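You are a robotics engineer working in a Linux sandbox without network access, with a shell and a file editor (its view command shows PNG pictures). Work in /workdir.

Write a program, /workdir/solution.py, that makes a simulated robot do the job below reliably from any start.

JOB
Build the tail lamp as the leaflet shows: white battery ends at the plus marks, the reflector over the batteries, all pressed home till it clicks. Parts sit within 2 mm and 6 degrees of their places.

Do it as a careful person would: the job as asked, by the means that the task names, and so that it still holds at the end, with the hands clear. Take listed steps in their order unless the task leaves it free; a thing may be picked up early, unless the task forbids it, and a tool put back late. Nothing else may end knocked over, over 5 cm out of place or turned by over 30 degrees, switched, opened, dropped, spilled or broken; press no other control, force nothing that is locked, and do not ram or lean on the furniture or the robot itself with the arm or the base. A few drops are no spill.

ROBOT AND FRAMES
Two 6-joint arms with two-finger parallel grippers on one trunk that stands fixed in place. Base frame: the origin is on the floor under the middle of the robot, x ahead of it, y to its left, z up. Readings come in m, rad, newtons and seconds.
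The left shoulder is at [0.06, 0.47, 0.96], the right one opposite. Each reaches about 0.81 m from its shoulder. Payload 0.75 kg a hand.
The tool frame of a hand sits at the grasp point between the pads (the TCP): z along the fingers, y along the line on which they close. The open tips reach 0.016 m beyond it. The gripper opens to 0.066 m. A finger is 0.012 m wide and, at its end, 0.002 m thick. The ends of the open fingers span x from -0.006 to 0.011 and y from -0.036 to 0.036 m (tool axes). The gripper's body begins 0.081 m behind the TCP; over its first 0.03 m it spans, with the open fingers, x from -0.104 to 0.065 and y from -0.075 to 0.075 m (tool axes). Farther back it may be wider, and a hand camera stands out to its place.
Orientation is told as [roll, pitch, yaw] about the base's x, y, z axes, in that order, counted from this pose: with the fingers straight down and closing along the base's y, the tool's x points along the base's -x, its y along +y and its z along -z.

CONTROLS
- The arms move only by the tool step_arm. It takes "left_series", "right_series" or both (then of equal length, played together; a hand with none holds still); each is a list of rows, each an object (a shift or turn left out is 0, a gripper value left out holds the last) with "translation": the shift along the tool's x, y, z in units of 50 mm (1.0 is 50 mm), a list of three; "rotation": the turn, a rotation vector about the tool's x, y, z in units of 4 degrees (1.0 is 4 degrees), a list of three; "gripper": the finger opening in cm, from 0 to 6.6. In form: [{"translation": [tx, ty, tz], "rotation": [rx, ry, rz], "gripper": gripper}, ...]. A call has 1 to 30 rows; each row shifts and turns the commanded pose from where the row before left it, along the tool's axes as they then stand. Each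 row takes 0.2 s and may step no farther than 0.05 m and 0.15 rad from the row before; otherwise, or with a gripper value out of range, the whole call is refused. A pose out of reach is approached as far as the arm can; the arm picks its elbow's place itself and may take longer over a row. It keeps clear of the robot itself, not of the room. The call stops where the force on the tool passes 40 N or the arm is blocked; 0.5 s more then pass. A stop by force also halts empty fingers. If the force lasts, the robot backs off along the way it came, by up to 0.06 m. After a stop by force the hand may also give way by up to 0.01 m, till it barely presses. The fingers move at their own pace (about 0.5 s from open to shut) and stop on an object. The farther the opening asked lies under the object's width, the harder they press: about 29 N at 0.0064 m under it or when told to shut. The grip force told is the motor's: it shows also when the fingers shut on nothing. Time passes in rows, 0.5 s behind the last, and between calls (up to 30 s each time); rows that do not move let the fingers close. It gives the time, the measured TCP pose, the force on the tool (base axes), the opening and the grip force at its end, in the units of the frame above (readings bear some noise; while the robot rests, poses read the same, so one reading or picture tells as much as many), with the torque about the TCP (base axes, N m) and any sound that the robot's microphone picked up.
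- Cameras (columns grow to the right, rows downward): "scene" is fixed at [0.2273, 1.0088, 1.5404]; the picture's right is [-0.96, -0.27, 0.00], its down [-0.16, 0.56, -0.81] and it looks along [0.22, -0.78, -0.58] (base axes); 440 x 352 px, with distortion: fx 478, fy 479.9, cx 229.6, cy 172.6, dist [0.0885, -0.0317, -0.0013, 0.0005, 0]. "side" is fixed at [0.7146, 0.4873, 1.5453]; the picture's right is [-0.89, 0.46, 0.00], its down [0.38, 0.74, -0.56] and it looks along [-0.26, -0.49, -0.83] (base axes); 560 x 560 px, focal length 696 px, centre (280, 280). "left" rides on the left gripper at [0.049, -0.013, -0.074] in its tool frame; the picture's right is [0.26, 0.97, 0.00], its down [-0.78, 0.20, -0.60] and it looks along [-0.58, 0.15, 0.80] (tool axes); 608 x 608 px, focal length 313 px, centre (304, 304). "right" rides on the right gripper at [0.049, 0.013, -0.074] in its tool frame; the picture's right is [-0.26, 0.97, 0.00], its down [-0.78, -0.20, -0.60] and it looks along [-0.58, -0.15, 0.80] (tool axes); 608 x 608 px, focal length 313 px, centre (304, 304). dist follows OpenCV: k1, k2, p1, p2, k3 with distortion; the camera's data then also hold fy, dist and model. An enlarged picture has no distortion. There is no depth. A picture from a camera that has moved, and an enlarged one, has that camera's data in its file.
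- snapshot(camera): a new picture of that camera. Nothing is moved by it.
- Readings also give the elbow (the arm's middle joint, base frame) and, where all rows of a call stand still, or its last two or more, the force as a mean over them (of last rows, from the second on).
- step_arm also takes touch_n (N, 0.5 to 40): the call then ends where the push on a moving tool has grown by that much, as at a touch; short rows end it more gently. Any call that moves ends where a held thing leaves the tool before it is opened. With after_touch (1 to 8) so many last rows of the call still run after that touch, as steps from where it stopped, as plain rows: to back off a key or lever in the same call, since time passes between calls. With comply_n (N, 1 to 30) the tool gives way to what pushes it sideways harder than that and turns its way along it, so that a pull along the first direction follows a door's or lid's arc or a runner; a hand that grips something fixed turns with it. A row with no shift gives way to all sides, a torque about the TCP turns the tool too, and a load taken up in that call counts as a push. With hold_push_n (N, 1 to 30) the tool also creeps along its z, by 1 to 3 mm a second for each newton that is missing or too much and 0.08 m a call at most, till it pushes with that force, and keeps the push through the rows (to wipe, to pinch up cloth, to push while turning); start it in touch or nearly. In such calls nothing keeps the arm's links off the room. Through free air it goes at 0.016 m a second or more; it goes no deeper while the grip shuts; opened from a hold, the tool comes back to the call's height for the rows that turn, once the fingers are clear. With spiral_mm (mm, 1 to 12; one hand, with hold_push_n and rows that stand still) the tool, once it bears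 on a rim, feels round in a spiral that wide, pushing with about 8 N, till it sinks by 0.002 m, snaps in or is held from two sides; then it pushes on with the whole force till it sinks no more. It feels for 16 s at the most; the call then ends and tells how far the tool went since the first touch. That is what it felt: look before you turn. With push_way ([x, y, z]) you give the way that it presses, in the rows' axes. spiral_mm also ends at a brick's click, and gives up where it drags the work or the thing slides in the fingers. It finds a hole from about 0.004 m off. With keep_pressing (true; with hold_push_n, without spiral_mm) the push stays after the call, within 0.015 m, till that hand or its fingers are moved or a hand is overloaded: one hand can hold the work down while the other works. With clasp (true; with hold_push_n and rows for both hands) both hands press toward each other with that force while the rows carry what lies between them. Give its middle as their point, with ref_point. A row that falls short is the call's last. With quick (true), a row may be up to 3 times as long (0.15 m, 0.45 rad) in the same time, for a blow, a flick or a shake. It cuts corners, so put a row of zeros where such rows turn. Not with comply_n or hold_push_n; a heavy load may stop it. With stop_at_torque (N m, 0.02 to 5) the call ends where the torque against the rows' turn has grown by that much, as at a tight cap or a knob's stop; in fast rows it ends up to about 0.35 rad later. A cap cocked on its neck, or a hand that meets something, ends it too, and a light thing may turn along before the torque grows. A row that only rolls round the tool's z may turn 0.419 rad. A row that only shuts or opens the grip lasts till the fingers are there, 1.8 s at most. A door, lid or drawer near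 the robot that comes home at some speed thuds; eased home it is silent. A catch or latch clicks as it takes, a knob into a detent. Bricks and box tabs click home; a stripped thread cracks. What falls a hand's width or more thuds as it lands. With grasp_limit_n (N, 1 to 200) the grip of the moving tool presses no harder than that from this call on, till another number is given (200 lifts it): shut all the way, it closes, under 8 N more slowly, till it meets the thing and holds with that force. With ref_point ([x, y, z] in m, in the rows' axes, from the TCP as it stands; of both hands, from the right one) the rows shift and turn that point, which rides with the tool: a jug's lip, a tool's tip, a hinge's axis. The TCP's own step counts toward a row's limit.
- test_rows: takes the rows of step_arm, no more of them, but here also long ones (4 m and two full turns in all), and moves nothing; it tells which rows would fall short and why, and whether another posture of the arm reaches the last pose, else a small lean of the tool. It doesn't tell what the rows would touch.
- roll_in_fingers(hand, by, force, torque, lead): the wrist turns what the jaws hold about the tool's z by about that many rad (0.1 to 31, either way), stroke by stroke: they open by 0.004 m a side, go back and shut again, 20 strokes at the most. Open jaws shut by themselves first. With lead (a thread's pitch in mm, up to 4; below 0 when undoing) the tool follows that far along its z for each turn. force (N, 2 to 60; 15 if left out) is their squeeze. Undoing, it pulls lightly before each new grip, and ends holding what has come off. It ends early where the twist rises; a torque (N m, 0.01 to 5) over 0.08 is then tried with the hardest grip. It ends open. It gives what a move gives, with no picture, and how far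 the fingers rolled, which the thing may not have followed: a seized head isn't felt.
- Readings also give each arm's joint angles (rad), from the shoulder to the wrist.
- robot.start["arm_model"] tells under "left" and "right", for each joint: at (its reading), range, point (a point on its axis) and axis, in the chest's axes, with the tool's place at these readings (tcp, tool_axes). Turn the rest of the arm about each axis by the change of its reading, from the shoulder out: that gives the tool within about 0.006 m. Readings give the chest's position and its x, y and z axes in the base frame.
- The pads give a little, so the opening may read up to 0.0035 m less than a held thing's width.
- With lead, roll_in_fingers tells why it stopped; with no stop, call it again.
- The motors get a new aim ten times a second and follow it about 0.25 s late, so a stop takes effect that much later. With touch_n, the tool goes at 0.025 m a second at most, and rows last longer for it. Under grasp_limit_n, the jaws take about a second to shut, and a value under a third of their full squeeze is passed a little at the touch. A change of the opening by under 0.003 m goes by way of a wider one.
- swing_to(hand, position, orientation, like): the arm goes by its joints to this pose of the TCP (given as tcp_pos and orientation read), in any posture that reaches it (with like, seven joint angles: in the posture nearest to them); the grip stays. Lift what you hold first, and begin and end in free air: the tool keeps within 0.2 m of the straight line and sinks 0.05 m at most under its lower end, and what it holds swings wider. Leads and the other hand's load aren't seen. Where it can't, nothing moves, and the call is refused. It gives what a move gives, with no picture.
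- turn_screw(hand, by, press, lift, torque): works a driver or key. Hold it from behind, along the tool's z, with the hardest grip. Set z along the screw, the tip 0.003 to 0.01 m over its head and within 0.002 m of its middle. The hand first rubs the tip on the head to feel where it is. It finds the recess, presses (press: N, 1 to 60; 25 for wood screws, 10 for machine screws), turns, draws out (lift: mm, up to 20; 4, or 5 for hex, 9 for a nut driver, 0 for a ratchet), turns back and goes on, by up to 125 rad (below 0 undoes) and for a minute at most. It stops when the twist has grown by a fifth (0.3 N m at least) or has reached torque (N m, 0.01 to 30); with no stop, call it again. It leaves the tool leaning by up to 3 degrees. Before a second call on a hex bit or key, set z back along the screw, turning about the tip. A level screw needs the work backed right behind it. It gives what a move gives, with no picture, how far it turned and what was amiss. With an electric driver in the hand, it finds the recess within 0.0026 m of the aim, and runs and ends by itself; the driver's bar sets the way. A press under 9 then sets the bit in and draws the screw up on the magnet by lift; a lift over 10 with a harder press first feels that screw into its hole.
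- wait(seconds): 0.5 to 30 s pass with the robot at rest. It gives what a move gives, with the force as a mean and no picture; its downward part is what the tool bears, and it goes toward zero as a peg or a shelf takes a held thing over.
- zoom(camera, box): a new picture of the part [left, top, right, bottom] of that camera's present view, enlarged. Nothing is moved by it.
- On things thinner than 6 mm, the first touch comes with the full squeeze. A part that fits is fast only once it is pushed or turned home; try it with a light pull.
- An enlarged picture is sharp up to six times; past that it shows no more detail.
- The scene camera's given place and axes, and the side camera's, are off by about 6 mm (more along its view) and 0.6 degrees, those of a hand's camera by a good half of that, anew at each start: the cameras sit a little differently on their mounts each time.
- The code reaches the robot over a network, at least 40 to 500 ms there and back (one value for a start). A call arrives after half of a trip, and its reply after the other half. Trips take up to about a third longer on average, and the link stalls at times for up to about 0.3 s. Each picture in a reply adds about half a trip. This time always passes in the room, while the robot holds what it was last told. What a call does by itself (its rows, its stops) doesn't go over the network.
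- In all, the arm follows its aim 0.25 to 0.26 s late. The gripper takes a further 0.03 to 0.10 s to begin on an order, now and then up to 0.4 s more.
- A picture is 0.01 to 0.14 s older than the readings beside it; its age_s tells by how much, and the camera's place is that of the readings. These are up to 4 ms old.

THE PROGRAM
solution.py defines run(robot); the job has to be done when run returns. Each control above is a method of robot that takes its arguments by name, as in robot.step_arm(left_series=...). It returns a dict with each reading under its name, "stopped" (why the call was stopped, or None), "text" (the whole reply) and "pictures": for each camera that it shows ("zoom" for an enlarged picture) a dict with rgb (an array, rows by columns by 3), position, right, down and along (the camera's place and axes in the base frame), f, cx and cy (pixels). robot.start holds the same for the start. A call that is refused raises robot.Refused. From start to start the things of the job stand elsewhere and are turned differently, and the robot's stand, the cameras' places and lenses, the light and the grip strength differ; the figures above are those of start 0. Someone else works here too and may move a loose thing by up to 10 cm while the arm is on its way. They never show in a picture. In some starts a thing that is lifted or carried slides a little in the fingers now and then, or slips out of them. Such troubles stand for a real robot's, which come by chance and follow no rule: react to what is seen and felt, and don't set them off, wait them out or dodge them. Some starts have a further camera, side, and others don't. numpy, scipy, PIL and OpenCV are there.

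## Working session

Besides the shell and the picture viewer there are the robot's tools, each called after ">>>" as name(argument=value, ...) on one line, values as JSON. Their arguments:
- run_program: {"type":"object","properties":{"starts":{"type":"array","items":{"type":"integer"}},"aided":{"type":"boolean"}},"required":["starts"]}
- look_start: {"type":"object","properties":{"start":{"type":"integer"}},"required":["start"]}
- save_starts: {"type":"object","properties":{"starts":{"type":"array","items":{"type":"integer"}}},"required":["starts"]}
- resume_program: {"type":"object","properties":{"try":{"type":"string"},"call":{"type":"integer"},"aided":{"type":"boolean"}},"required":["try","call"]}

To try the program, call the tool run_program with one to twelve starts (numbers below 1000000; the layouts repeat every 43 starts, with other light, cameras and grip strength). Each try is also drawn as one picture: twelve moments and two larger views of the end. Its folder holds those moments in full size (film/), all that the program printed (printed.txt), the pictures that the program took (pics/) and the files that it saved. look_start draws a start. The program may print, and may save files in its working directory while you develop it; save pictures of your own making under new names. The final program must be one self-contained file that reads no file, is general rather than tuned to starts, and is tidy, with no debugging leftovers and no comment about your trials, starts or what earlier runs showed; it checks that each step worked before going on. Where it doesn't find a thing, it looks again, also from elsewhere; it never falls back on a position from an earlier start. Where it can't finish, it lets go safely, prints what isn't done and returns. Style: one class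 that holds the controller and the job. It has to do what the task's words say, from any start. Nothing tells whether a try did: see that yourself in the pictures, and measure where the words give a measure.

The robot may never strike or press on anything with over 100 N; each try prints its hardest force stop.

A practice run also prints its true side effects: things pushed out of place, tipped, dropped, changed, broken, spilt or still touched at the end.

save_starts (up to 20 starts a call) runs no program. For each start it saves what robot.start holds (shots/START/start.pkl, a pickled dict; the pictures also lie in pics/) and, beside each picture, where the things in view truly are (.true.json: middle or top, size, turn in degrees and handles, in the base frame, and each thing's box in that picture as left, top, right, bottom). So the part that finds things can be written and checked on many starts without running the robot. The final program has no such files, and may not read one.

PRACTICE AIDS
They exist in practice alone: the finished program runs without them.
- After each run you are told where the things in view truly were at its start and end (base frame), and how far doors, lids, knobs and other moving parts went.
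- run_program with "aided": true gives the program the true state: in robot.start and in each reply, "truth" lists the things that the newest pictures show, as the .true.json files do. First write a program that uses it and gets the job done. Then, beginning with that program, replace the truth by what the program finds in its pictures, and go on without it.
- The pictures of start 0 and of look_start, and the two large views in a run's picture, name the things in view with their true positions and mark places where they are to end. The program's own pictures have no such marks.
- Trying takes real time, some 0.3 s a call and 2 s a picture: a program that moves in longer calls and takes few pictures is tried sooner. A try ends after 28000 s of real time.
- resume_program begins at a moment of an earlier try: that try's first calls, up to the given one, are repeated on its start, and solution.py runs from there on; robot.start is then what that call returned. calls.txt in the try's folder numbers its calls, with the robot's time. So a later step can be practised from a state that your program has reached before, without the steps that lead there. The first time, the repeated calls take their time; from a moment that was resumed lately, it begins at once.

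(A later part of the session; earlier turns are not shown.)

```bash
cd /workdir; ls; wc -l src/*; cat runs/034_start101/log.txt | head -150
```

```text
Tall.pkl
Tb.pkl
Tb2.pkl
an1.py
an2.py
bias.py
build.py
dev.py
e1.py
e2.py
e3.py
e4.py
e5.py
e6.py
e7.py
e8.py
ed.py
exp
fing.pkl
kerr.py
kin.py
lay.py
lst.py
m_base.py
m_base2.py
m_fing.py
m_fing2.py
m_fing3.py
m_fing4.py
m_parts.py
mk.sh
mont.py
pics
pm.py
reach.py
rect.py
runs
shots
sm.py
snd.py
solution.py
src
src_v1
src_v2
src_v3
src_v4
src_v5
src_v6
src_v7
src_v8
src_v9
start0
sv.py
t1.py
t10.py
t11.py
t12.py
t13.py
t14.py
t15.py
t16.py
t17.py
t18.py
t19.py
t2.py
t20.py
t21.py
t22.py
t23.py
t3.py
t4.py
t5.py
t6.py
t7.py
t8.py
t9.py
tab.pkl
v
    92 src/arms.py
    65 src/calib.py
    99 src/find.py
   137 src/fit.py
    68 src/geom.py
  1123 src/job.py
   135 src/parts.py
   148 src/plan.py
   102 src/shapes.py
  1969 total
   3  eye left 0.57/446[ 1.7  1.6 -3.9 -0.1 -0.  -0.2]
   5   cand base 0.33/1671 0.50/1623 0.01/1331 0.01/1458 | base(315 18 725.1 -92°)1.30/0.50
   7   cand battery 0.44/164 0.43/176 | batt(317 -95 747.0 -106°)1.28/0.44 batt(360 -112 743.9 72°)1.23/0.43
   8   cand circuit board 0.65/357 | circ(358 204 757.7 -86°)1.39/0.65
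   9   cand mirror block 0.85/249 | mirr(218 168 733.4 61°)1.56/0.85
  10   cand seal 0.71/671 | seal(444 175 760.6 94°)1.41/0.71
  11   cand lens 0.29/784 0.29/716 | 
  12   cand reflector 0.59/282 | refl(363 139 753.3 94°)1.45/0.59
  14  eye left 0.56/446[ 1.7  1.6 -3.9 -0.1 -0.  -0.2]
  15   cand circuit board 0.62/360 | circ(354 198 756.2 -86°)1.39/0.62
  16   cand seal 0.68/675 | seal(440 170 758.1 94°)1.44/0.68
  17   cand lens 0.25/751 0.54/750 | lens(478 -21 727.1 -119°)1.34/0.54
  20   cand reflector 0.65/280 0.51/282 0.37/283 | refl(358 134 751.4 94°)1.47/0.65 refl(488 3 753.7 62°)1.18/0.51 refl(459 -36 757.8 152°)1.04/0.37
  22  eye left 0.54/446[ 1.6  1.6 -3.9 -0.1 -0.  -0.2]
  23   cand seal 0.74/611 | seal(439 163 756.8 94°)1.38/0.74
  26  eye right 0.61/446[-3.2  4.2  3.3  0.1  0.1 -0. ]
  28   cand base 0.01/1528 0.01/1672 0.07/1473 0.07/1566 | 
  30   cand battery 0.45/160 0.46/159 | batt(330 -148 755.2 74°)1.39/0.45 batt(286 -135 756.3 -106°)1.37/0.46
  31   cand circuit board 0.61/396 | circ(319 173 752.7 -85°)1.32/0.61
  32   cand seal 0.73/672 | seal(406 146 752.8 95°)1.43/0.73
  33   cand lens 0.29/695 0.63/592 | lens(446 -45 733.2 -118°)1.35/0.63
  34   cand reflector 0.71/282 | refl(325 109 752.9 95°)1.55/0.71
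  36  eye right 0.65/446[-3.2  4.2  3.3  0.1  0.1 -0. ]
  39   cand battery 0.44/161 0.51/149 0.34/155 | batt(329 -153 757.4 74°)1.34/0.44 batt(285 -141 760.3 -106°)1.35/0.51 batt(324 -168 759.4 -106°)1.02/0.34
  40   cand seal 0.68/667 | seal(405 140 753.0 95°)1.30/0.68
  41   cand lens 0.36/785 0.65/754 | lens(445 -51 734.5 -118°)1.55/0.65
  42   cand reflector 0.53/283 | refl(452 -30 765.8 62°)1.20/0.53
  44  eye right 0.67/446[-3.2  4.1  3.3  0.1  0.1 -0. ]
  45   cand lens 0.31/704 0.68/703 | lens(446 -57 735.9 -118°)1.55/0.68
  45 GROUND [ 186.6 -186.9] [516.7 206.8]
  45 SURVEY base(297 -11 739.3 -94°) battery(339 -146 757.3 71°) battery(296 -130 758.1 -109°) circuit board(349 174 758.1 -88°) mirror block(208 144 740.0 58°) seal(433 142 759.6 92°) lens(462 -51 739.3 -122°) reflector(351 110 757.9 92°) table 740.2 clock 62.7
  45 MOVE battery right x0 yaw180 lean-0 heel0 w14 from (339 -146 757.3 71°) to None clock 62.7
  47   sight base far True 0.54/1575[-1.6  3.1  0.3  0.1  0.2 -0.3] 0.54/1575[-0.3 -1.8  0.3  0.3  0.2 -4.7] (299 -9 737.6 -95°)
  50   sight battery far True 0.55/159[ 0.3 -0.9  1.3  0.  -0.3 -0.3] 0.55/159[-1.7 -1.5  1.3  0.  -0.5 -4.7] (341 -144 756.8 70°)
  52   sight battery near True 0.52/159[-0.7 -1.3 -0.5  0.  -0.   0. ] (342 -145 756.9 71°)
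  53    grip 28.0 -> 27.9
  54    home True 1 [-0.2 -0.3 -0.6 -0.1  0.4  0.2] q3 1.76
  55       tip [ 341.2 -145.3  754.7] F [-2.2 -3.   3.6]
  56    grip 0.0 -> 13.3
  58   held 0.43/108[-0.2 -0.1 -0.   0.  -0.6 -0.1] width 13.3
  61   cmp 0.54/107[ 0.  -0.1 -0.  -0.   0.2  0.2] 0.51/769[ 0.2  0.2 -0.4  0.  -0.  -0.1] REL [ 1.4  2.6 26.2  0.2  0.1  0.4]
  62    home True 1 [-0.1 -0.5 -0.4  0.3 -0.4 -0.1] q3 1.14
  64    home True 1 [-0.3  0.   0.2 -0.1  0.1 -0.1] q3 1.14
  65   cmp 0.54/107[ 0.   0.  -0.   0.   0.   0.1] 0.52/723[ 0.1 -0.1  0.2 -0.  -0.   0.3] REL [-0.8  0.7 14.6  0.2 -0.  -0.1]
  66       rel [ 2.2 -0.5  6.6 -0.1 -1.  -0.4] F [-4.2 -9.3  2.9] want [ 0.  13.1  0.   0.   0.   0. ] got [ 0.5 15.7 -2.  -1.9  3.4  5.7]
  66   lowered [ 2.2 -0.5  6.6]
  67       rel [-1.1  1.1  4.4  0.2  0.  -0.4] F [-3.8 -6.5  7.2] want [ -1.1   7.2   9.9   4.8 -33.5 -10.1] got [ -0.6   3.3   1.5   0.5 -22.8  -0.6]
  68   cmp 0.42/108[-0.   0.   0.   0.  -0.2 -0.1] 0.52/723[-1.5  0.2 -0.2 -0.   0.  -2.9] REL [-0.4 -0.2  4.6  0.3 -0.2  2.4]
  69    bear 6 z 755.7 [ 1.3 -1.5  7.6]
      [call 70 heard snap stopped None ]
  70    bear 12 z 751.4 [ 3.9  6.4 10.9]
  73    grip 20.0 -> 19.9
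  74       tip [313.8  10.  767.5] F [ 0.2 -1.5 -4.6]
  75  FIT_IN None seated True clock 142.6
  75 MOVE battery right x0 yaw0 lean-0 heel0 w14 from (298 -129 757.4 -109°) to None clock 142.6
  78   sight base far True 0.49/1270[ 0.9  0.  -0.2 -0.1  0.   0.7] 0.21/1317[ 1.7  0.4 -0.1 -2.4 -0.8 -3.9] (300 -10 738.1 -96°)
  80   sight battery far True 0.48/164[ 0.2  0.4 -0.7  0.   0.6 -0. ] 0.48/164[ 0.2  0.4 -0.8 -0.   0.6 -4.3] (299 -130 756.6 -109°)
  82   sight battery near True 0.45/169[ 0.1  0.3  0.1  0.  -0.1 -0.1] (299 -131 756.7 -109°)
  83    grip 28.0 -> 27.5
  84    home True 1 [-0.6  0.1  0.  -0.1 -0.3  0. ] q3 1.83
  85       tip [ 298.3 -131.7  754.6] F [-3.3 -5.5  2.5]
  86    grip 0.0 -> 13.2
  88   held 0.44/121[ 0.7 -0.   0.4  0.  -0.8  0. ] width 13.2
  90   cmp 0.48/127[ 0.1 -0.2  0.1  0.   0.1  0.1] 0.48/825[ 0.1  0.1 -0.1 -0.  -0.1 -0. ] REL [ 2.6  0.5 25.1  0.1 -0.1 -0.1]
  92    home True 2 [ 1.6 -1.  -3.1 -0.4 -0.4 -0.2] q3 1.16
  94   cmp 0.46/131[ 0.  -0.   0.1  0.   0.1  0. ] 0.45/762[-0.2  0.3 -0.2 -0.1  0.1 -0. ] REL [-1.4 -0.2 15.2  0.  -0.2  0.3]
  95       rel [-0.7 -0.4 10.7 -0.1 -0.5  0.3] F [-2.2 -4.7  4.3] want [ 0.  14.4  0.   0.   0.   0. ] got [-0.   9.5 -2.1 -0.5 -2.1 -0.4]
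  95   lowered [-0.7 -0.4 10.7]
  96   cmp 0.35/136[-0.2 -0.1  0.1 -0.   0.2 -0.2] 0.55/118[-0.4  0.4 -1.3 -0.   5.3 -0.2] 0.45/732[ 0.1 -0.1  0.2  0.  -0.1  0.1] REL [-1.2  0.3  9.3 -0.1  4.8  0. ]
  97    bear 6 z 756.3 [2.1 4.5 5.7]
      [call 98 heard snap stopped None ]
  98    bear 12 z 752.9 [2.3 5.3 9.6]
 101    grip 20.0 -> 20.2
 102       tip [287.6   8.9 770.4] F [-0.3 -1.  -4.2]
 103  FIT_IN None seated True clock 206.7
 103 MOVE circuit board left x0 yaw180 lean8 heel0 w38 from (351 175 756.9 -88°) to None clock 206.7
 106   sight base far True 0.51/846[ 4.3 -2.3  0.6  0.5 -0.3  0.3] 0.51/846[-3.   0.2  0.6  0.5 -0.5 -6. ] (298 -13 738.6 -96°)
 108   sight circuit board far True 0.57/392[ 0.2  0.6 -0.9  0.1  0.2  0.1] 0.57/392[ 2.1  0.6 -0.9  0.1  0.1  1.8] (350 176 755.9 -88°)
 110   sight circuit board near True 0.55/393[-0.1 -0.   0.3 -0.1  0.  -0. ] (350 176 756.3 -88°)
 111    grip 52.0 -> 51.9
 113    home True 2 [ 0.1 -0.2 -0.5 -0.1 -0.  -0.1] q3 1.92
 114       tip [350.3 175.8 757. ] F [ 1.7 -0.7  2.7]
 115    home True 1 [-1.1  0.1 -0.4 -0.   0.3 -0.7] q3 1.93
 116    grip 0.0 -> 37.1
 118   held 0.54/335[-0.   0.1 -0.2 -0.  -0.1 -0.7] width 37.1
 120   cmp 0.53/334[-0.1 -0.   0.   0.   0.2  0. ] 0.42/379[0.3 0.3 0.6 0.1 0.  0.2] REL [-2.5 -0.3 16.5  0.2  0.6 -0.1]
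 122    home True 1 [-0.6 -0.4 -0.7 -0.2 -0.2  0. ] q3 1.13
 123   cmp 0.51/334[-0.  0.  0.  0.  0.  0.] 0.42/364[ 0.1 -0.1  0.2 -0.  -0.  -0. ] REL [ 1.5  1.1  9.   0.3  0.2 -0. ]
 124       rel [-1.1 -0.8  1.  -0.3  1.   0. ] F [-3.3  8.5  3.1] want [ 0.  14.2  0.   0.   0.   0. ] got [-0.2 15.  -1.6  2.1  2.7 -0.4]
 124   lowered [-1.1 -0.8  1. ]
 125   cmp 0.47/334[-0.1 -0.   0.1  0.  -0.1  0. ] 0.43/429[-1.2 -0.7 -0.3 -0.1  0.1 -0.2] REL [ 0.  -0.   1.4 -0.2  0.8  0.3]
      [call 126 heard snap stopped None ]
 126    bear 6 z 751.5 [ 1.1 -5.   9. ]
 129    grip 38.9 -> 39.3
 130       tip [295.3 -44.4 765.4] F [ 2.1 -5.2 -4.6]
 131   left lamp True 0.50/897[ 1.2  0.9 -0.  -0.1 -0.2  0. ] 0.25/864[-1.4 -2.7 -6.1 -2.  -0.2  0. ]
 132       tip [294.1 -43.1 781.9] F [ 0.3 -2.3 -4.7]
 133  FIT_IN None seated True clock 276.4
 133 MOVE mirror block left x0 yaw-90 lean32 heel0 w22 from (210 145 738.3 58°) to (382 -37 738.5 -135°) clock 276.4
 136   sight mirror block far True 0.55/270[-0.1  3.2 -0.4  0.4  0.1  0.2] 0.55/270[-0.4 -1.1 -0.4  0.6  0.4 -1.4] (208 146 738.5 59°)
 138   sight mirror block near False 0.40/270[ 0.  -0.3 -0.3 -0.1 -0.1 -0. ] 0.40/270[-0.7 -0.1 -0.3  0.3  0.2 -1.4] (208 146 738.5 59°)
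Trouble: the mirror block can't be made out from close by.
 140    grip 74.3 -> 66.3
 141       tip [207.9 146.5 784.7] F [ 3.3 -6.3 -4.6]
 141 MOVE mirror block left x0 yaw90 lean32 heel0 w22 from (208 146 738.5 -121°) to (397 -22 739.0 45°) clock 298.2
 143   sight mirror block far True 0.46/270[-0.1  0.2 -0.2 -0.  -0.5  0.1] 0.46/270[-0.4  1.7 -0.2 -0.4 -0.9 -1.3] (208 146 738.4 -121°)
 145   sight mirror block near False 0.38/270[ 0.1 -0.2  0.1  0.1  0.6 -0.2] 0.38/270[-0.2  1.4  0.1 -0.2 -0.1 -1.5] (208 146 738.4 -121°)
Trouble: the mirror block can't be made out from close by.
 147    grip 74.3 -> 66.3
 148       tip [208.  146.6 784.4] F [ 4.  -6.4 -4.8]
 148 MOVE mirror block left x0 yaw90 lean40 heel0 w22 from (208 146 738.4 -121°) to (277 143 738.9 -90°) clock 313.5
 150   sight mirror block far True 0.50/270[-0.2 -0.6  0.   0.   0.5 -0.2] 0.49/270[-0.5  0.9  0.  -0.3 -0.2 -1.6] (208 146 738.5 -122°)
 152   sight mirror block near False 0.38/270[0.3 0.3 0.2 0.  0.1 0. ] 0.38/270[ 0.9  3.2  0.2 -0.2 -0.2 13.5] (208 146 738.5 -122°)
Trouble: the mirror block can't be made out from close by.
 154    grip 74.3 -> 66.3
 155       tip [209.2 146.3 783.7] F [ 5.1 -7.6 -5.3]
 155 MOVE mirror block left x0 yaw-90 lean40 heel0 w22 from (208 146 738.5 58°) to (232 53 739.0 90°) clock 328.0
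 157   sight mirror block far True 0.45/270[-0.  -0.5  0.1 -0.2 -0.   0.1] 0.45/270[ 0.3 -2.1  0.1  0.1  0.3 -1.4] (208 146 738.7 59°)
 159   sight mirror block near False 0.39/270[-0.2  0.3 -0.1  0.2 -0.2 -0.2] 0.40/270[-1.  -2.6 -0.1  0.2  0.1 13.4] (208 146 738.7 59°)
Trouble: the mirror block can't be made out from close by.
 161    grip 74.3 -> 66.3
 162       tip [208.8 145.2 786.2] F [ 4.  -7.3 -5.2]
 162 MOVE base left x0 yaw180 lean-0 heel0 w58 from (297 -12 739.0 -96°) to (352 8 739.0 -160°) clock 342.1
 165   sight base far True 0.49/1411[ 0.3  0.3  0.8  0.1  0.  -0. ] 0.49/1412[-2.7 -0.7  0.8  0.2 -0.1 -6.1] (297 -12 739.4 -96°)
 168    home True 2 [-0.6 -0.8 -1.1  0.1  0.1 -0.5] q3 1.13
 169   sight base near True 0.46/1364[ 0.  -0.   0.1 -0.1  0.   0.1] (297 -12 739.5 -96°)
 170       tip [294.9 -10.6 740.2] F [-2.3  4.9 10.4]
 172    grip 0.0 -> 56.9
 174   held 0.42/1285[-0.3  0.1 -0.2  0.8  0.1 -0.1] width 56.9
 174  put_down (352 8 739.0 -160°)
 176   held 0.31/1290[-0.1  0.2 -0.4 -0.4 -0.6 -0.1] 0.46/1292[ 0.3 -0.1 -2.  -0.7 -2.8  0.2] width 56.9
 179    home True 3 [-1.3  0.2  1.1  0.3  0.6  0.1] q3 1.11
 182    grip 68.0 -> 66.1
 183       tip [350.8  11.6 761. ] F [ 1.4 -1.3 -5.3]
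 185   sight base far True 0.47/1350[-0.5  0.2  0.3 -0.2  0.3  0. ] 0.48/1350[ 0.7  0.9  0.3 -0.2  0.3  4.9] (351 9 739.2 -160°)
 185 MOVE mirror block left x0 yaw-90 lean32 heel0 w22 from (208 146 738.8 59°) to None clock 399.9
 187   sight base far True 0.50/1292[ 1.   0.6  0.1  0.5 -0.2  0.1] 0.50/1292[2.2 1.4 0.1 0.4 0.1 5. ] (350 8 739.1 -160°)
 190   sight mirror block far True 0.54/270[-0.   0.2 -0.   0.2  0.4  0. ] 0.54/270[ 0.3 -1.4 -0.   0.2  0.5 -1.3] (208 146 738.5 59°)
 192    home True 1 [ 1.8  0.2 -0.8 -0.2 -0.5 -0.2] q3 1.65
 193   sight mirror block near False 0.40/270[ 0.  -0.2 -0.2 -0.  -0.4 -0.1] 0.40/270[-0.6 -0.  -0.2  0.2  0.  -1.4] (208 146 738.5 59°)
Trouble: the mirror block can't be made out from close by.
 195    grip 74.1 -> 66.1
 196       tip [205.7 145.6 786.2] F [ 2.3 -5.  -5.1]
 196 MOVE mirror block left x0 yaw-90 lean32 heel0 w22 from (208 146 738.5 59°) to None clock 432.0
 199   sight base far True 0.51/1270[ 0.3  0.2  0.4  0.3  0.  -0. ] 0.51/1270[1.5 0.9 0.4 0.3 0.1 5. ] (350 8 739.2 -160°)
 202   sight mirror block far False 0.44/270[-0.2 -0.4  0.1  0.1  0.3 -0. ] 0.44/270[ 0.1 -1.9  0.1  0.1  0.5 -1.4] (208 146 738.4 59°)
 204   sight mirror block far True 0.69/201[-0.1 -0.4  0.3 -0.1  1.  -0. ] 0.69/201[ 0.2 -1.9  0.3 -0.   1.2 -1.3] (208 146 738.7 59°)
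 206   sight mirror block near False 0.39/270[ 0.   0.5 -0.5  0.2 -1.1 -0.1] 0.39/270[-0.6  0.6 -0.5  0.2  0.  -1.4] (208 146 738.7 59°)
Trouble: the mirror block can't be made out from close by.
 208    grip 74.1 -> 66.1
```

```bash
cd /workdir; cat src/job.py
```

```text
from plan import *

# ---------------------------------------------------------------- the controller and the job

STIFFNESS = np.array([43, 265, 227, 10, 37, 10])  # N m per rad
SAG = np.array([0, 12, 6, 3.3, 3.3, 0]) / STIFFNESS  # rad per m of lever
FRICTION = np.array([4, 12, 9, 1, 1, 4]) * 1e-3  # rad that a sliding joint trails its aim
SCATTER = np.array([1.5, 3, 4, 2, 3.5, 3]) * 1e-3  # rad round the place where it comes to rest
RUN_UP = np.array([6, 8, 10, 12, 14, 14]) * 1e-3  # rad that make sure that it breaks loose
SWING, LIFT, NOD = 0, 1, 4  # the shoulder's two joints and the wrist's pitch
CARRY_HEIGHT = 50 * MM
FULL_GRIP, LIGHT_GRIP = 200, 3  # N
ROUND_RING = 64 * MM  # the opening that leaves the seal or the lens loose between the fingers
# Where the hands look from: the arm, its fingertips' x and y (mm) and its lean (degrees).
LOOKOUTS = [[(0, 300, 170, -4), (0, 370, 170, 4), (0, 440, 170, 12), (1, 300, -90, -4), (1, 370, -90, 4), (1, 440, -90, 12)],
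            [(1, 250, -190, -8), (1, 360, -200, 0), (1, 460, -180, 14), (1, 370, -60, 8),
             (0, 250, 70, -8), (0, 370, 80, 8), (0, 330, 290, 0), (0, 450, 260, 14)]]


def lifted(T, height):
    return pose(z=height) @ T


def apart(a, b):
    return np.linalg.norm(a[:2, 3] - b[:2, 3])


def turn_between(a, b):
    return abs(wrap(yaw_of(a) - yaw_of(b)))


def in_units(tolerance, miss):
    """A miss in units of a tolerance: six sizes, or six allowed deviations as columns."""
    return np.linalg.solve(np.diag(tolerance) if tolerance.ndim == 1 else tolerance, miss)


def gripper_row(opening):
    return {"gripper": float(np.clip(opening * 100, 0, 6.6))}


class LampBuilder:
    def __init__(self, robot):
        self.robot = robot
        start = robot.start
        chest = frame(np.array(start["chest axes"]).T, start["chest position"])
        self.arms = [
            SimpleNamespace(name=name, index=index, chain=chain_of(start["arm_model"][name], chest), errors=np.zeros(18),
                            lag=np.c_[np.zeros(6), SAG, FRICTION], lens=view_of(start["pictures"][name]),
                            lag_doubt=np.array([np.diag([4e-3, 0.3 * s, 0.3 * f + 1e-3]) ** 2 for s, f in zip(SAG, FRICTION)]),
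                            held=None, parked=False, eye_fits=[])
            for index, name in enumerate(("left", "right"))]
        self.parts = [SimpleNamespace(name=name, kind=KINDS[name], pose=None, spot=None, home=None, fallen=False)
                      for name in ["base"] + [s.name for s in STEPS]]
        self.lamp = self.parts[0]
        self.steps = list(STEPS)
        self.done = []  # for each finished step: the step, its part and the lamp's kind without that
        self.handled = False  # whether anything was taken up since steps were last taken back
        self.table = TABLE_GUESS
        self.sightings, self.boards, self.ground = [], {}, np.zeros((0, 2))
        self.failed_grasps, self.missed = [], []  # in the present step; the latter are places where a part was sought in vain
        self.landmark = None
        self.seated = None  # the pose in the lamp of the present step's part, once it is home
        self.note(start)
        for arm in self.arms:
            arm.aim = arm.q.copy()
            arm.eye = arm.given_eye = inv(forward(arm.chain, arm.q)[0]) @ arm.lens.read

    # ------------------------------------------------------------ moving

    def note(self, reply):
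        for arm in self.arms:
            turn = Rotation.from_euler("xyz", reply[f"{arm.name}_orientation"]).as_matrix()
            q = np.array(reply[f"{arm.name}_joint angles"])[JOINTS]
            T, moves = forward(arm.chain, q)
            miss = gap(frame(turn @ TOOL_DOWN, reply[f"{arm.name}_tcp_pos"]), T)
            weight = np.array([15, 15, 15, 1, 1, 1]) ** 2
            arm.q = q + np.linalg.solve(moves.T * weight @ moves + np.eye(6), moves.T * weight @ miss)
            arm.width = reply[f"{arm.name}_width"]
        heard = str(reply.get("heard"))
        if self.steps and self.steps[0].clicks:
            if "snap" in heard or "click" in heard:
                self.seated = self.steps[0].seat
            elif "pop" in heard:
                self.seated = None

    def play(self, arm, rows, **options):
        """Run rows on one arm. Returns whether it was neither stopped nor fell short."""
        reply = self.robot.step_arm(**{f"{arm.name}_series": rows}, **options)
        self.note(reply)
        halted = reply["stopped"] or f"{arm.name} hand out of reach" in reply["text"]
        if halted:
            arm.aim = self.aim_for(arm, arm.q)
            arm.lag_doubt[:, 0, 0] += 1e-4
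        return not halted

    def check_hold(self, arm):
        part = arm.held
        if part and arm.width < max(part.grasp.width - 5 * MM, 0.5 * MM):
            here, places = self.tool(arm) @ part.grip, [part.home]
            if part is not self.lamp and self.lamp.pose is not None:
                places.append(self.lamp.pose @ self.steps[0].seat @ shift(z=self.steps[0].entry / 2))
            part.pose = next((place for place in places if apart(here, place) < 10 * MM), None)
            arm.held, part.fallen = None, True
            raise RuntimeError(f"the {part.name} is not in the fingers")

    def tool(self, arm):
        return true_tool(arm, arm.q)[0]

    def lag_terms(self, arm, q, ways):
        """What a joint's lag behind its aim grows with: a bias, the weight's lever and the way it slides."""
        return np.c_[np.ones(6), forward(arm.chain, q)[1][2], ways]

    def aim_for(self, arm, q, ways=np.zeros(6)):
        return q + (arm.lag * self.lag_terms(arm, q, ways)).sum(1)

    def drive(self, arm, aims, opening=None, speed=25 * MM):
        """Lead the joints' aims through the given angles. Returns whether nothing stopped the arm."""
        path = [arm.aim]
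        for aim in aims:
            change = aim - path[-1]
            moves = forward(arm.chain, aim)[1] @ change
            count = max(np.linalg.norm(moves[:3]) / speed, np.linalg.norm(moves[3:]) / 0.1, np.abs(change).max() / 0.1)
            path += list(np.linspace(path[-1], aim, int(count) + 2)[1:])
        poses = [forward(arm.chain, aim)[0] for aim in path + path[-1:]]
        steps = [twist(inv(a) @ b) for a, b in zip(poses, poses[1:])]
        rows = [{"translation": (s[:3] / (50 * MM)).tolist(), "rotation": (s[3:] / (4 * DEG)).tolist()} for s in steps]
        if opening is not None:
            rows[0].update(gripper_row(opening))
        arm.parked = False
        for first in range(0, len(rows), 30):
            free = self.play(arm, rows[first:first + 30])
            if free:
                arm.aim = path[min(first + 30, len(path) - 1)]
            self.check_hold(arm)
            if not free:
                return False
        return True

    def follow(self, arm, path, opening=None, speed=25 * MM, touching=False):
        """Take the joints along a path and, in free air, learn how far they trail their aims."""
        changes = np.diff([arm.q, *path], axis=0)
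        ways = np.sign(changes) * (np.abs(changes) > 1e-3)
        aims = [self.aim_for(arm, q, way) for q, way in zip([arm.q, *path], [ways[0], *ways])]
        arm.lag_doubt[:, 0, 0] += (5e-4 + min(0.01 * np.abs(path[-1] - arm.q).max(), 4e-3)) ** 2
        if not self.drive(arm, aims, opening, speed):
            return False
        terms = self.lag_terms(arm, arm.q, ways[-1])
        for j in np.flatnonzero(ways[-1] * (not touching)):
            spread = arm.lag_doubt[j] @ terms[j]
            gain = spread / (terms[j] @ spread + SCATTER[j] ** 2)
            arm.lag[j] += gain * np.clip(arm.aim[j] - arm.q[j] - arm.lag[j] @ terms[j], -0.02, 0.02)
            arm.lag_doubt[j] -= np.outer(gain, spread)
        return True

    def miss_of(self, arm, goal, point):
        """How far a point of the tool (its pose in the tool frame) is from its goal, in the goal's axes."""
        T, moves = true_tool(arm, arm.q)
        here, back = T @ point, np.kron(np.eye(2), goal[:3, :3].T)
        moves = moves[:, :6]
        moves[:3] += np.cross(moves[3:].T, here[:3, 3] - T[:3, 3]).T
        return back @ gap(goal, here), back @ moves

    def is_at(self, arm, goal, point, tolerance):
        return np.all(np.abs(in_units(tolerance, self.miss_of(arm, goal, point)[0])) < 1)

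    def nudge(self, arm, goal, point, tolerance, joints=None):
        """Correct a small miss with as few joints as will do, since each one that moves adds scatter.

        Where the joints are given, the move may touch something and is slow."""
        miss, moves = self.miss_of(arm, goal, point)
        lifts = (goal[:3, :3] @ moves[:3])[2]
        miss, moves = in_units(tolerance, miss), in_units(tolerance, moves)
        choices = []
        for bits in [sum(1 << j for j in joints)] if joints else range(1, 64):
            used = (bits >> np.arange(6)) & 1
            slope = moves * used
            change = np.linalg.solve(slope.T @ slope + 30 * np.eye(6), slope.T @ miss)
            choices.append((((miss - slope @ change) ** 2).sum() + 0.03 * ((slope * SCATTER) ** 2).sum() + 0.1 * used.sum(),
                            bits, change))
        change = min(choices)[2]
        change /= max(np.abs(change).max() / 0.08, 1)
        ways = np.sign(np.where(np.abs(lifts) > 0.1, -lifts, change)) * (change != 0)
        run_up = np.where(change * ways > RUN_UP, 0, ways * (np.minimum(change * ways, 0) - RUN_UP))
        path = [arm.q + run_up, arm.q + change]
        return self.follow(arm, path if run_up.any() else path[1:], speed=(3 if joints else 5) * MM, touching=bool(joints))

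    def home_in(self, arm, goal, point, tolerance, tries=10, joints=None):
        """Nudge until the readings put a point of the tool at its goal, or the arm has been halted twice."""
        halts = 0
        for _ in range(tries):
            if halts == 2 or self.is_at(arm, goal, point, tolerance):
                break
            halts += not self.nudge(arm, goal, point, tolerance, joints)
        return self.is_at(arm, goal, point, tolerance)

    def bear_down(self, arm, force, point):
        """Aim so that a point of the tool pushes straight down with a force."""
        here = pose(*(self.tool(arm) @ point)[:3, 3])
        lifts = self.miss_of(arm, here, point)[1][2]
        rest = self.aim_for(arm, arm.q, -np.sign(lifts) * (np.abs(lifts) > 0.1))
        return self.drive(arm, [rest - force * lifts / STIFFNESS], speed=3 * MM)

    def relax(self, arm):
        self.drive(arm, [self.aim_for(arm, arm.q)], speed=6 * MM)

    def grip(self, arm, opening, force=FULL_GRIP):
        self.play(arm, [gripper_row(opening)] + [{}] * (2 if force == FULL_GRIP else 5), grasp_limit_n=force)

    def joints(self, arm, goal):
        q = read_joints(arm, goal)
        if q is None:
            raise RuntimeError(f"a pose is out of the {arm.name} arm's reach")
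        return q

    def glide(self, arm, goal, opening=None, speed=8 * MM, touching=False):
        """Move the tool along a short, nearly straight way."""
        q = self.joints(arm, goal)
        if np.abs(q - arm.q).max() > 1:
            return self.travel(arm, goal, opening)
        return self.follow(arm, [q], opening, speed, touching)

    def raised(self, arm, q, height):
        """Joint angles with the tool higher up: straight above if that is in reach, else by the shoulder alone."""
        T, moves = true_tool(arm, q)
        above = read_joints(arm, lifted(T, height))
        return above if above is not None and np.abs(above - q).max() < 1 else q + np.eye(6)[LIFT] * height / moves[2, LIFT]

    def rise(self, arm, height):
        self.follow(arm, [self.raised(arm, arm.q, height)], speed=6 * MM, touching=True)

    def travel(self, arm, goal, opening=None):
        """Move the tool to a pose by a way that stays above the things on the table."""
        points = hand_points(arm.width)
        if arm.held:
            points = np.vstack([points, carry(arm.held.grip, corners(arm.held.kind))])

        def high(q):
            x, _, z = carry(true_tool(arm, q)[0], points).T
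            front, _, top = arm.chain.trunk
            lack = (np.where(x < front + 15 * MM, top + 10 * MM, self.table + CARRY_HEIGHT) - z).max()
            return self.raised(arm, q, lack) if lack > 0 else q

        end = self.joints(arm, goal)
        for _ in range(2):
            first, last = high(arm.q), high(end)
            way = [high(q) for q in np.linspace(first, last, int(np.abs(last - first).max() / 0.15) + 2)] + [end]
            way = [q for q, before in zip(way, [arm.q] + way) if np.abs(q - before).max() > 5e-3]
            if self.follow(arm, way or [end], opening) or self.is_at(arm, goal, np.eye(4), doubt(10, 10, 4, 4)):
                return True
            self.rise(arm, 20 * MM)
        raise RuntimeError(f"the {arm.name} arm was halted on its way")

    def park(self, arm):
        if not arm.parked:
            self.travel(arm, pinch(250, 400 * (1 - 2 * arm.index), 950, np.pi))
            arm.parked = True

    def make_room(self, arm):
        self.park(self.arms[1 - arm.index])

    # ------------------------------------------------------------ seeing

    def picture(self, arm, points=None):
        """A new view of a hand's camera, enlarged round the given points (camera frame)."""
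        if points is not None:
            lens = arm.lens
            pixels = np.clip(project(lens, points), 0, lens.size)
            low, high = pixels.min(0), pixels.max(0)
            side = int(np.clip((high - low).max() + 30, 110, lens.size.min()))
            left, top = np.clip((low + high - side) / 2, 0, lens.size - side).astype(int).tolist()
            if side < 0.85 * lens.size.min():
                box = [left, top, left + side, top + side]
                return view_of(self.robot.zoom(camera=arm.name, box=box)["pictures"]["zoom"])
        return view_of(self.robot.snapshot(camera=arm.name)["pictures"][arm.name])

    def find_fingertips(self, arm, view):
        """Measure where the hand's camera truly sits from the open fingers that it shows."""
        fingers = moved(shape([fingers_shape(arm.width).edges], []), inv(arm.given_eye))
        arm.eye_fits.append(best_fit(view, fingers, np.eye(4), np.array([2.5, 2.5, 4.5, 5, 5, 5]) * MM, tries=14))
        arm.eye = arm.given_eye @ inv(max(arm.eye_fits, key=merit).T)

    def camera(self, arm):
        return self.tool(arm) @ arm.eye

    def covers(self, arm, with_held=True):
        """The solids of the fingers and of what they hold, in the camera's frame. The lens's body hides nothing."""
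        solids = moved(fingers_shape(arm.width), inv(arm.eye)).solids
        if arm.held and with_held:
            solids += moved(arm.held.kind.form, inv(arm.eye) @ arm.held.grip).solids[int(arm.held.name == "lens"):]
        return solids

    def levels(self, part):
        """The heights over the table at which a part may lie: on a board or the lamp, and on the table."""
< truncated lines 294-842 >
...       x, y, height = self.off_seat(arm, step)
            if height < max(step.entry - 1.8, 3) and max(abs(x), abs(y)) < (1.8 if height > step.entry - 4 else 3.5):
                self.press_home(arm, step)
                if not step.clicks and self.seat_seen(arm, part, step, step.entry - 1.2) is not None:
                    break
            if self.seated is not None:
                break
            if not self.leave_lamp(arm, (step.entry + 12 - min(height, step.entry)) * MM, self.lamp.kind):
                self.press_home(arm, step)  # it may be only wedged
                break
        else:
            raise RuntimeError(f"the {part.name} didn't go home")
        if part.name == "circuit board":
            self.leave_well(arm, part.grasp.width, (0.9, 0.3, 1.6, 0.6, 0), with_part(self.lamp.kind, step.name, step.seat))
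        else:
            self.let_go(arm, 6 * MM)
        if not step.clicks:
            self.seated = self.seat_seen(arm, part, step, 3.5)

    def shove(self, arm, *shifts):
        """Take the fingertips through shifts (mm) along the lamp's axes, by the two joints that hardly change their height."""
        here = frame(self.lamp.pose[:3, :3], carry(self.tool(arm), TIP))
        joints = np.eye(6)[:, [SWING, NOD]]
        slope = self.miss_of(arm, here, pose(*TIP))[1][:2] @ joints
        self.follow(arm, [arm.q + joints @ np.linalg.solve(slope, way) * MM for way in shifts], speed=3 * MM, touching=True)

    def beside_ring(self, arm, part, step):
        """Bring the open fingertips to the height of a ring on the lamp. Returns the shift (mm) to their place on it."""
        height, play = step.ring.reach
        goal = self.lamp.pose @ shift(part.grasp.point[0, 3] / MM, 0, height)
        self.home_in(arm, goal, pose(*TIP), doubt(100, play, 1e5, 1e5), 4, [LIFT])
        return self.miss_of(arm, goal, pose(*TIP))[0][:2] / MM

    def fit_round(self, arm, step):
        """Lay the held ring on the lamp's wall, a little toward one end, and let it fall round the wall.

        Swept sideways between the open fingers, it drops at that end. Moved along, it drops at the other."""
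        part, lie = arm.held, None
        self.approach(arm, step)
        back, front = (self.best_push(arm, part, step, end)[0] for end in (-1, 1))
        self.lower(arm, step, step.seat @ shift(1.8 if front + 1.5 < back else -2.5), 5, 1.5)
        self.release(arm, ROUND_RING)
        for side in (1, -1, 1, -1, 1):
            if not (lie and lie.hooked):
                middle = self.beside_ring(arm, part, step)
                self.shove(arm, *(middle + [0, side * y] for y in (9, -9, -3)))
                lie = self.lie_of(arm, part, step)
            if lie.low_end and not self.push_ring(arm, part, step, lie.low_end):
                self.draw_ring(arm, part, step, -lie.low_end * np.clip(abs(lie.along) + 5, 7, 11))
            lie = self.finish_ring(arm, part, step)
            if self.seated is not None:
                break
        self.lift_off(arm)

    def best_push(self, arm, part, step, end):
        """The cost and the pose of the best way to push one end of a ring without turning the hand round."""
        pushes = [g for g in step.ring.pushes if g.point[0, 3] * end > 0 and turn_between(g.tool, part.grasp.tool) < 1]
        costs = pushing_costs([arm], pushes, self.lamp.pose[None], self.obstacles(self.lamp))[:, 0]
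        return costs.min(), pushes[costs.argmin()]

    def push_ring(self, arm, part, step, end):
        """Push the ring's low end home with the fingers' edges. Returns False if they can't come down there."""
        lamp, (cost, push) = self.lamp, self.best_push(arm, part, step, end)
        if not np.isfinite(cost):
            return False
        start, point = lamp.pose @ push.point, inv(push.tool) @ push.point
        self.rise(arm, 30 * MM)
        self.travel(arm, lifted(start, 12 * MM) @ inv(point), 30 * MM)
        self.glide(arm, start @ inv(point), speed=4 * MM, touching=True)
        self.home_in(arm, start, point, doubt(4, 1.8, 4, 4), 3)
        path = [self.joints(arm, start @ shift(-end * x, 0, z) @ inv(point)) for x, z in ((18, 1.2), (8, 3))]
        self.follow(arm, path, speed=2.5 * MM, touching=True)
        lamp.pose, lamp.spot = lamp.pose @ shift(-end * 4), None
        part.pose = lamp.pose @ step.seat
        return True

    def draw_ring(self, arm, part, step, way):
        """Pinch the ring lightly and draw it some way (mm) along the lamp."""
        self.beside_ring(arm, part, step)
        self.grip(arm, 0, LIGHT_GRIP)
        before = self.tool(arm)
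        self.shove(arm, [way, 0])
        part.pose = self.tool(arm) @ inv(before) @ part.pose
        self.lamp.pose = self.lamp.pose @ shift(way / 2)
        self.grip(arm, ROUND_RING)

    def finish_ring(self, arm, part, step):
        """Look from above whether the seal is home. Else come down beside the ring, press a level lens home,
        and return how the ring lay."""
        def beside(more):
            return self.lamp.pose @ shift(z=step.ring.reach[0] + more - part.grasp.point[2, 3] / MM) @ part.grasp.tool

        self.rise(arm, 22 * MM)
        self.travel(arm, beside(30 if step.clicks else 45), WIDE_OPEN)
        if not step.clicks:
            self.seated = self.seat_seen(arm, part, step, 3.5)
            if self.seated is not None:
                return None
        lie = self.lie_of(arm, part, step)
        self.glide(arm, beside(16))
        self.home_in(arm, beside(16), np.eye(4), doubt(2, 3, 2, 2), 3)
        self.glide(arm, beside(0), speed=4 * MM, touching=True)
        if step.clicks:
            lie = self.lie_of(arm, part, step)
            if lie.level:
                self.beside_ring(arm, part, step)
                self.grip(arm, 0)
                self.press_till_click(arm, inv(self.tool(arm)) @ part.pose)
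                self.release(arm, ROUND_RING)
        return lie

    def fit_in(self, arm, step):
        self.travel(arm, self.lamp.pose @ step.seat @ shift(z=step.entry + 14) @ inv(arm.held.grip))
        (self.fit_round if step.ring else self.fit_inside)(arm, step)
        if self.seated is None:
            self.parts[1].fallen = True
            raise RuntimeError(f"the {step.name} is not down in its place")

    def locate(self, arm, part, step):
        """Measure the lamp and a part at or near its seat. Returns the view and what hides the part, if both show."""
        lamp, camera, covers, form = self.lamp, self.camera(arm), self.covers(arm, False), part.kind.form
        guess, wide = inv(camera) @ lamp.pose, 2 if step.ring else 1
        view = self.picture(arm, carry(guess, corners(lamp.kind, 10)))
        body = best_fit(view, lamp.kind.form, guess, doubt(2.5 + wide, 1.5, 0.8, 2),
                        covers + moved(form, guess @ step.seat).solids, 8 * wide)
        covers, seat = covers + moved(lamp.kind.form, body.T).solids, body.T @ step.seat
        fit = max((best_fit(view, form, seat @ shift(z=z), doubt(wide, 1.5, 1 + wide, 1), covers, 4 * wide)
                   for z in np.linspace(0, step.entry, 3)), key=lambda fit: fit.score)
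        if fit.score < part.kind.sharpness or body.score < 0.28:
            return None
        lamp.pose, lamp.spot, part.pose, part.spot, part.grip = camera @ body.T, None, camera @ fit.T, None, arm.eye @ fit.T
        return view, covers

    def locate_lens(self, arm, lens):
        """Measure the lens on the lamp and, by the mirror block under it, the lamp. Returns whether the lens shows."""
        lamp, camera, covers = self.lamp, self.camera(arm), self.covers(arm)
        guess = inv(camera) @ lens.pose
        view = self.picture(arm, carry(guess, corners(lens.kind, 12)))
        fit = best_fit(view, lens.kind.form, guess, doubt(5, 2.5, 3, 2.5), covers, 14)
        if fit.score < 0.3:
            return False
        lie = inv(lamp.pose) @ camera @ fit.T
        guess = inv(camera) @ lamp.pose @ pose(*lie[:2, 3], 0, yaw_of(lie))
        body = best_fit(view, self.landmark, guess, doubt(3, 0.3, 0.1, 1), covers + moved(lens.kind.form, fit.T).solids[1:], 10)
        lamp.pose, lamp.spot, lens.pose = camera @ (body.T if body.score > 0.2 else guess), None, camera @ fit.T
        return True

    def lie_of(self, arm, part, step):
        """Look how a loose ring lies on the lamp: its shift along it (mm), which end is down, and whether that is
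        round the wall or the whole ring is level."""
        if not (self.locate_lens(arm, part) if part.name == "lens" else self.locate(arm, part, step)):
            self.lose(part, f"the {part.name} can't be made out on the lamp")
        x, y, height, roll, pitch, _ = twist(inv(self.lamp.pose @ step.seat) @ part.pose)
        end = np.sign(pitch) * (abs(pitch) > step.ring.slant)
        return SimpleNamespace(along=x / MM, low_end=end, hooked=end and abs(y) < 1.3 * MM and abs(roll) < 1.5 * DEG,
                               level=not end and height < (step.entry - 1.2) * MM)

    def seat_seen(self, arm, part, step, height):
        """A part's pose in the lamp, if it is seen in its place with no corner above a height (mm); else None."""
        seen = self.locate(arm, part, step)
        if not seen:
            return None
        (view, covers), body = seen, inv(self.camera(arm)) @ self.lamp.pose
        off = np.abs(carry(inv(self.lamp.pose @ step.seat) @ part.pose, corners(part.kind)) - corners(part.kind)).max(0)
        if np.any(off > np.array([2.5, 2.5, height]) * MM) or (part.name == "seal" and not shows_seal(view, body, covers)):
            return None
        return inv(body) @ best_fit(view, part.kind.form, body @ step.seat, doubt(0.7, 0.15, 0.2, 1.2), covers).T

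    def check_loose_parts(self, arm):
        """Look whether the mirror block and the seal, which merely lie in the lamp, are still in their places.
        If one is not, take back the steps from there on."""
        lamp, covers = self.lamp, self.covers(arm)
        body = inv(self.camera(arm)) @ lamp.pose
        view = self.picture(arm, carry(body, corners(lamp.kind, 8)))
        fit = best_fit(view, self.landmark, body, doubt(1, 0.5, 0.3, 1), covers, 3)
        if fit.score < KINDS["mirror block"].sharpness or np.linalg.norm((fit.T - body)[:3, 3]) > 2.2 * MM:
            self.take_back("mirror block")
        elif self.steps[0].name == "lens" and not shows_seal(view, body, covers + moved(self.done[-1][2].form, body).solids):
            self.take_back("seal")

    # ------------------------------------------------------------ the job

    def take_back(self, name):
        """Count the steps as not done, back to that of the named part."""
        while self.steps[0].name != name:
            step, part, self.lamp.kind = self.done.pop()
            part.pose, part.spot, part.fallen = self.lamp.pose @ step.seat, None, True
            self.steps.insert(0, step)
            self.parts.insert(1, part)
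        self.lamp.spot, self.handled = None, False

    def advance(self):
        """Make one move: fit the next part, or bring it or the lamp to a better place first."""
        self.survey()
        step, upright = self.steps[0], self.parts[1].kind.name == self.steps[0].name
        move = self.next_move() if upright else self.turning_move(self.parts[1])
        far = self.parts[1] if move else max(self.parts[:2], key=self.remoteness)
        pull = self.best_pull(far) if not move or self.remoteness(far) > 2 else None
        if pull:
            if self.look_at(pull[0], far, pull[1].tool):
                self.draw_nearer(pull[0], far, *pull[1:])
            return
        if not move:
            self.lamp.pose = None
            self.lose(self.parts[1], f"there is no way to bring the {step.name} and the lamp together")
        part, arm, held, taken, target = move
        if turn_between(taken, part.pose) > np.pi / 2:
            part.pose, part.spot = taken, None
        self.failed_grasps.append((arm, held, taken))
        if (target is not None or self.look_at(arm, self.lamp, step.seat @ held.tool)) and self.look_at(arm, part, held.tool):
            on_lamp = upright and self.is_on_lamp(part)
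            if on_lamp and not step.clicks and apart(part.pose, self.lamp.pose @ step.seat) < 5 * MM:
                self.seated = self.seat_seen(arm, part, step, 3.5)
                if self.seated is not None:
                    return
            self.handled = True
            self.pick(arm, part, held)
            if on_lamp and self.holds_fast(arm):
                self.put_down(arm, part.home)
            elif target is None:
                self.fit_in(arm, step)
            else:
                self.put_down(arm, target)
        self.failed_grasps.pop()

    def free_hand(self, arm):
        """Put back what a hand holds, unless it has clicked home, and lift the hand off."""
        if arm.held and self.seated is None:
            self.attempt(self.put_down, arm, arm.held.home)
        if self.is_in_well(arm):
            self.leave_well(arm, arm.width, (4, 2, 7), self.lamp.kind)
        elif arm.held:
            self.let_go(arm, 10 * MM)
        elif not arm.parked:
            self.relax(arm)
            self.grip(arm, max(arm.width + 8 * MM, 30 * MM))
            self.rise(arm, 30 * MM)

    def attempt(self, action, *arguments):
        """Do something that may go wrong. Returns whether it went well."""
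        try:
            action(*arguments)
            return True
        except (RuntimeError, ValueError, self.robot.Refused) as trouble:
            print(f"Trouble: {trouble}.")
            return False

    def do_step(self):
        """Work on the next step till it is done."""
        troubles = 0
        self.failed_grasps, self.missed, self.seated = [], [], None
        for _ in range(18):
            if not self.attempt(self.advance):
                troubles += 1
                for arm in self.arms:
                    self.attempt(self.free_hand, arm)
            if self.seated is not None or troubles > 9:
                break
        if self.seated is None:
            raise LookupError(f"the {self.steps[0].name} could not be fitted")
        step, part = self.steps.pop(0), self.parts.pop(1)
        self.done.append((step, part, self.lamp.kind))
        self.lamp.kind = with_part(self.lamp.kind, part.name, self.seated)
        if part.name == "mirror block":
            self.landmark = moved(part.kind.form, self.seated)

    def build(self):
        try:
            for _ in range(3 * len(STEPS)):
                if self.steps:
                    self.do_step()
        except LookupError as trouble:
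            print(f"Giving up: {trouble}.")
            for arm in self.arms:
                self.attempt(self.free_hand, arm)
        for arm in self.arms:
            self.attempt(self.park, arm)
        print(f"Not done: {', '.join(step.name for step in self.steps)}." if self.steps else "The lamp is built.")


def run(robot):
    LampBuilder(robot).build()
```

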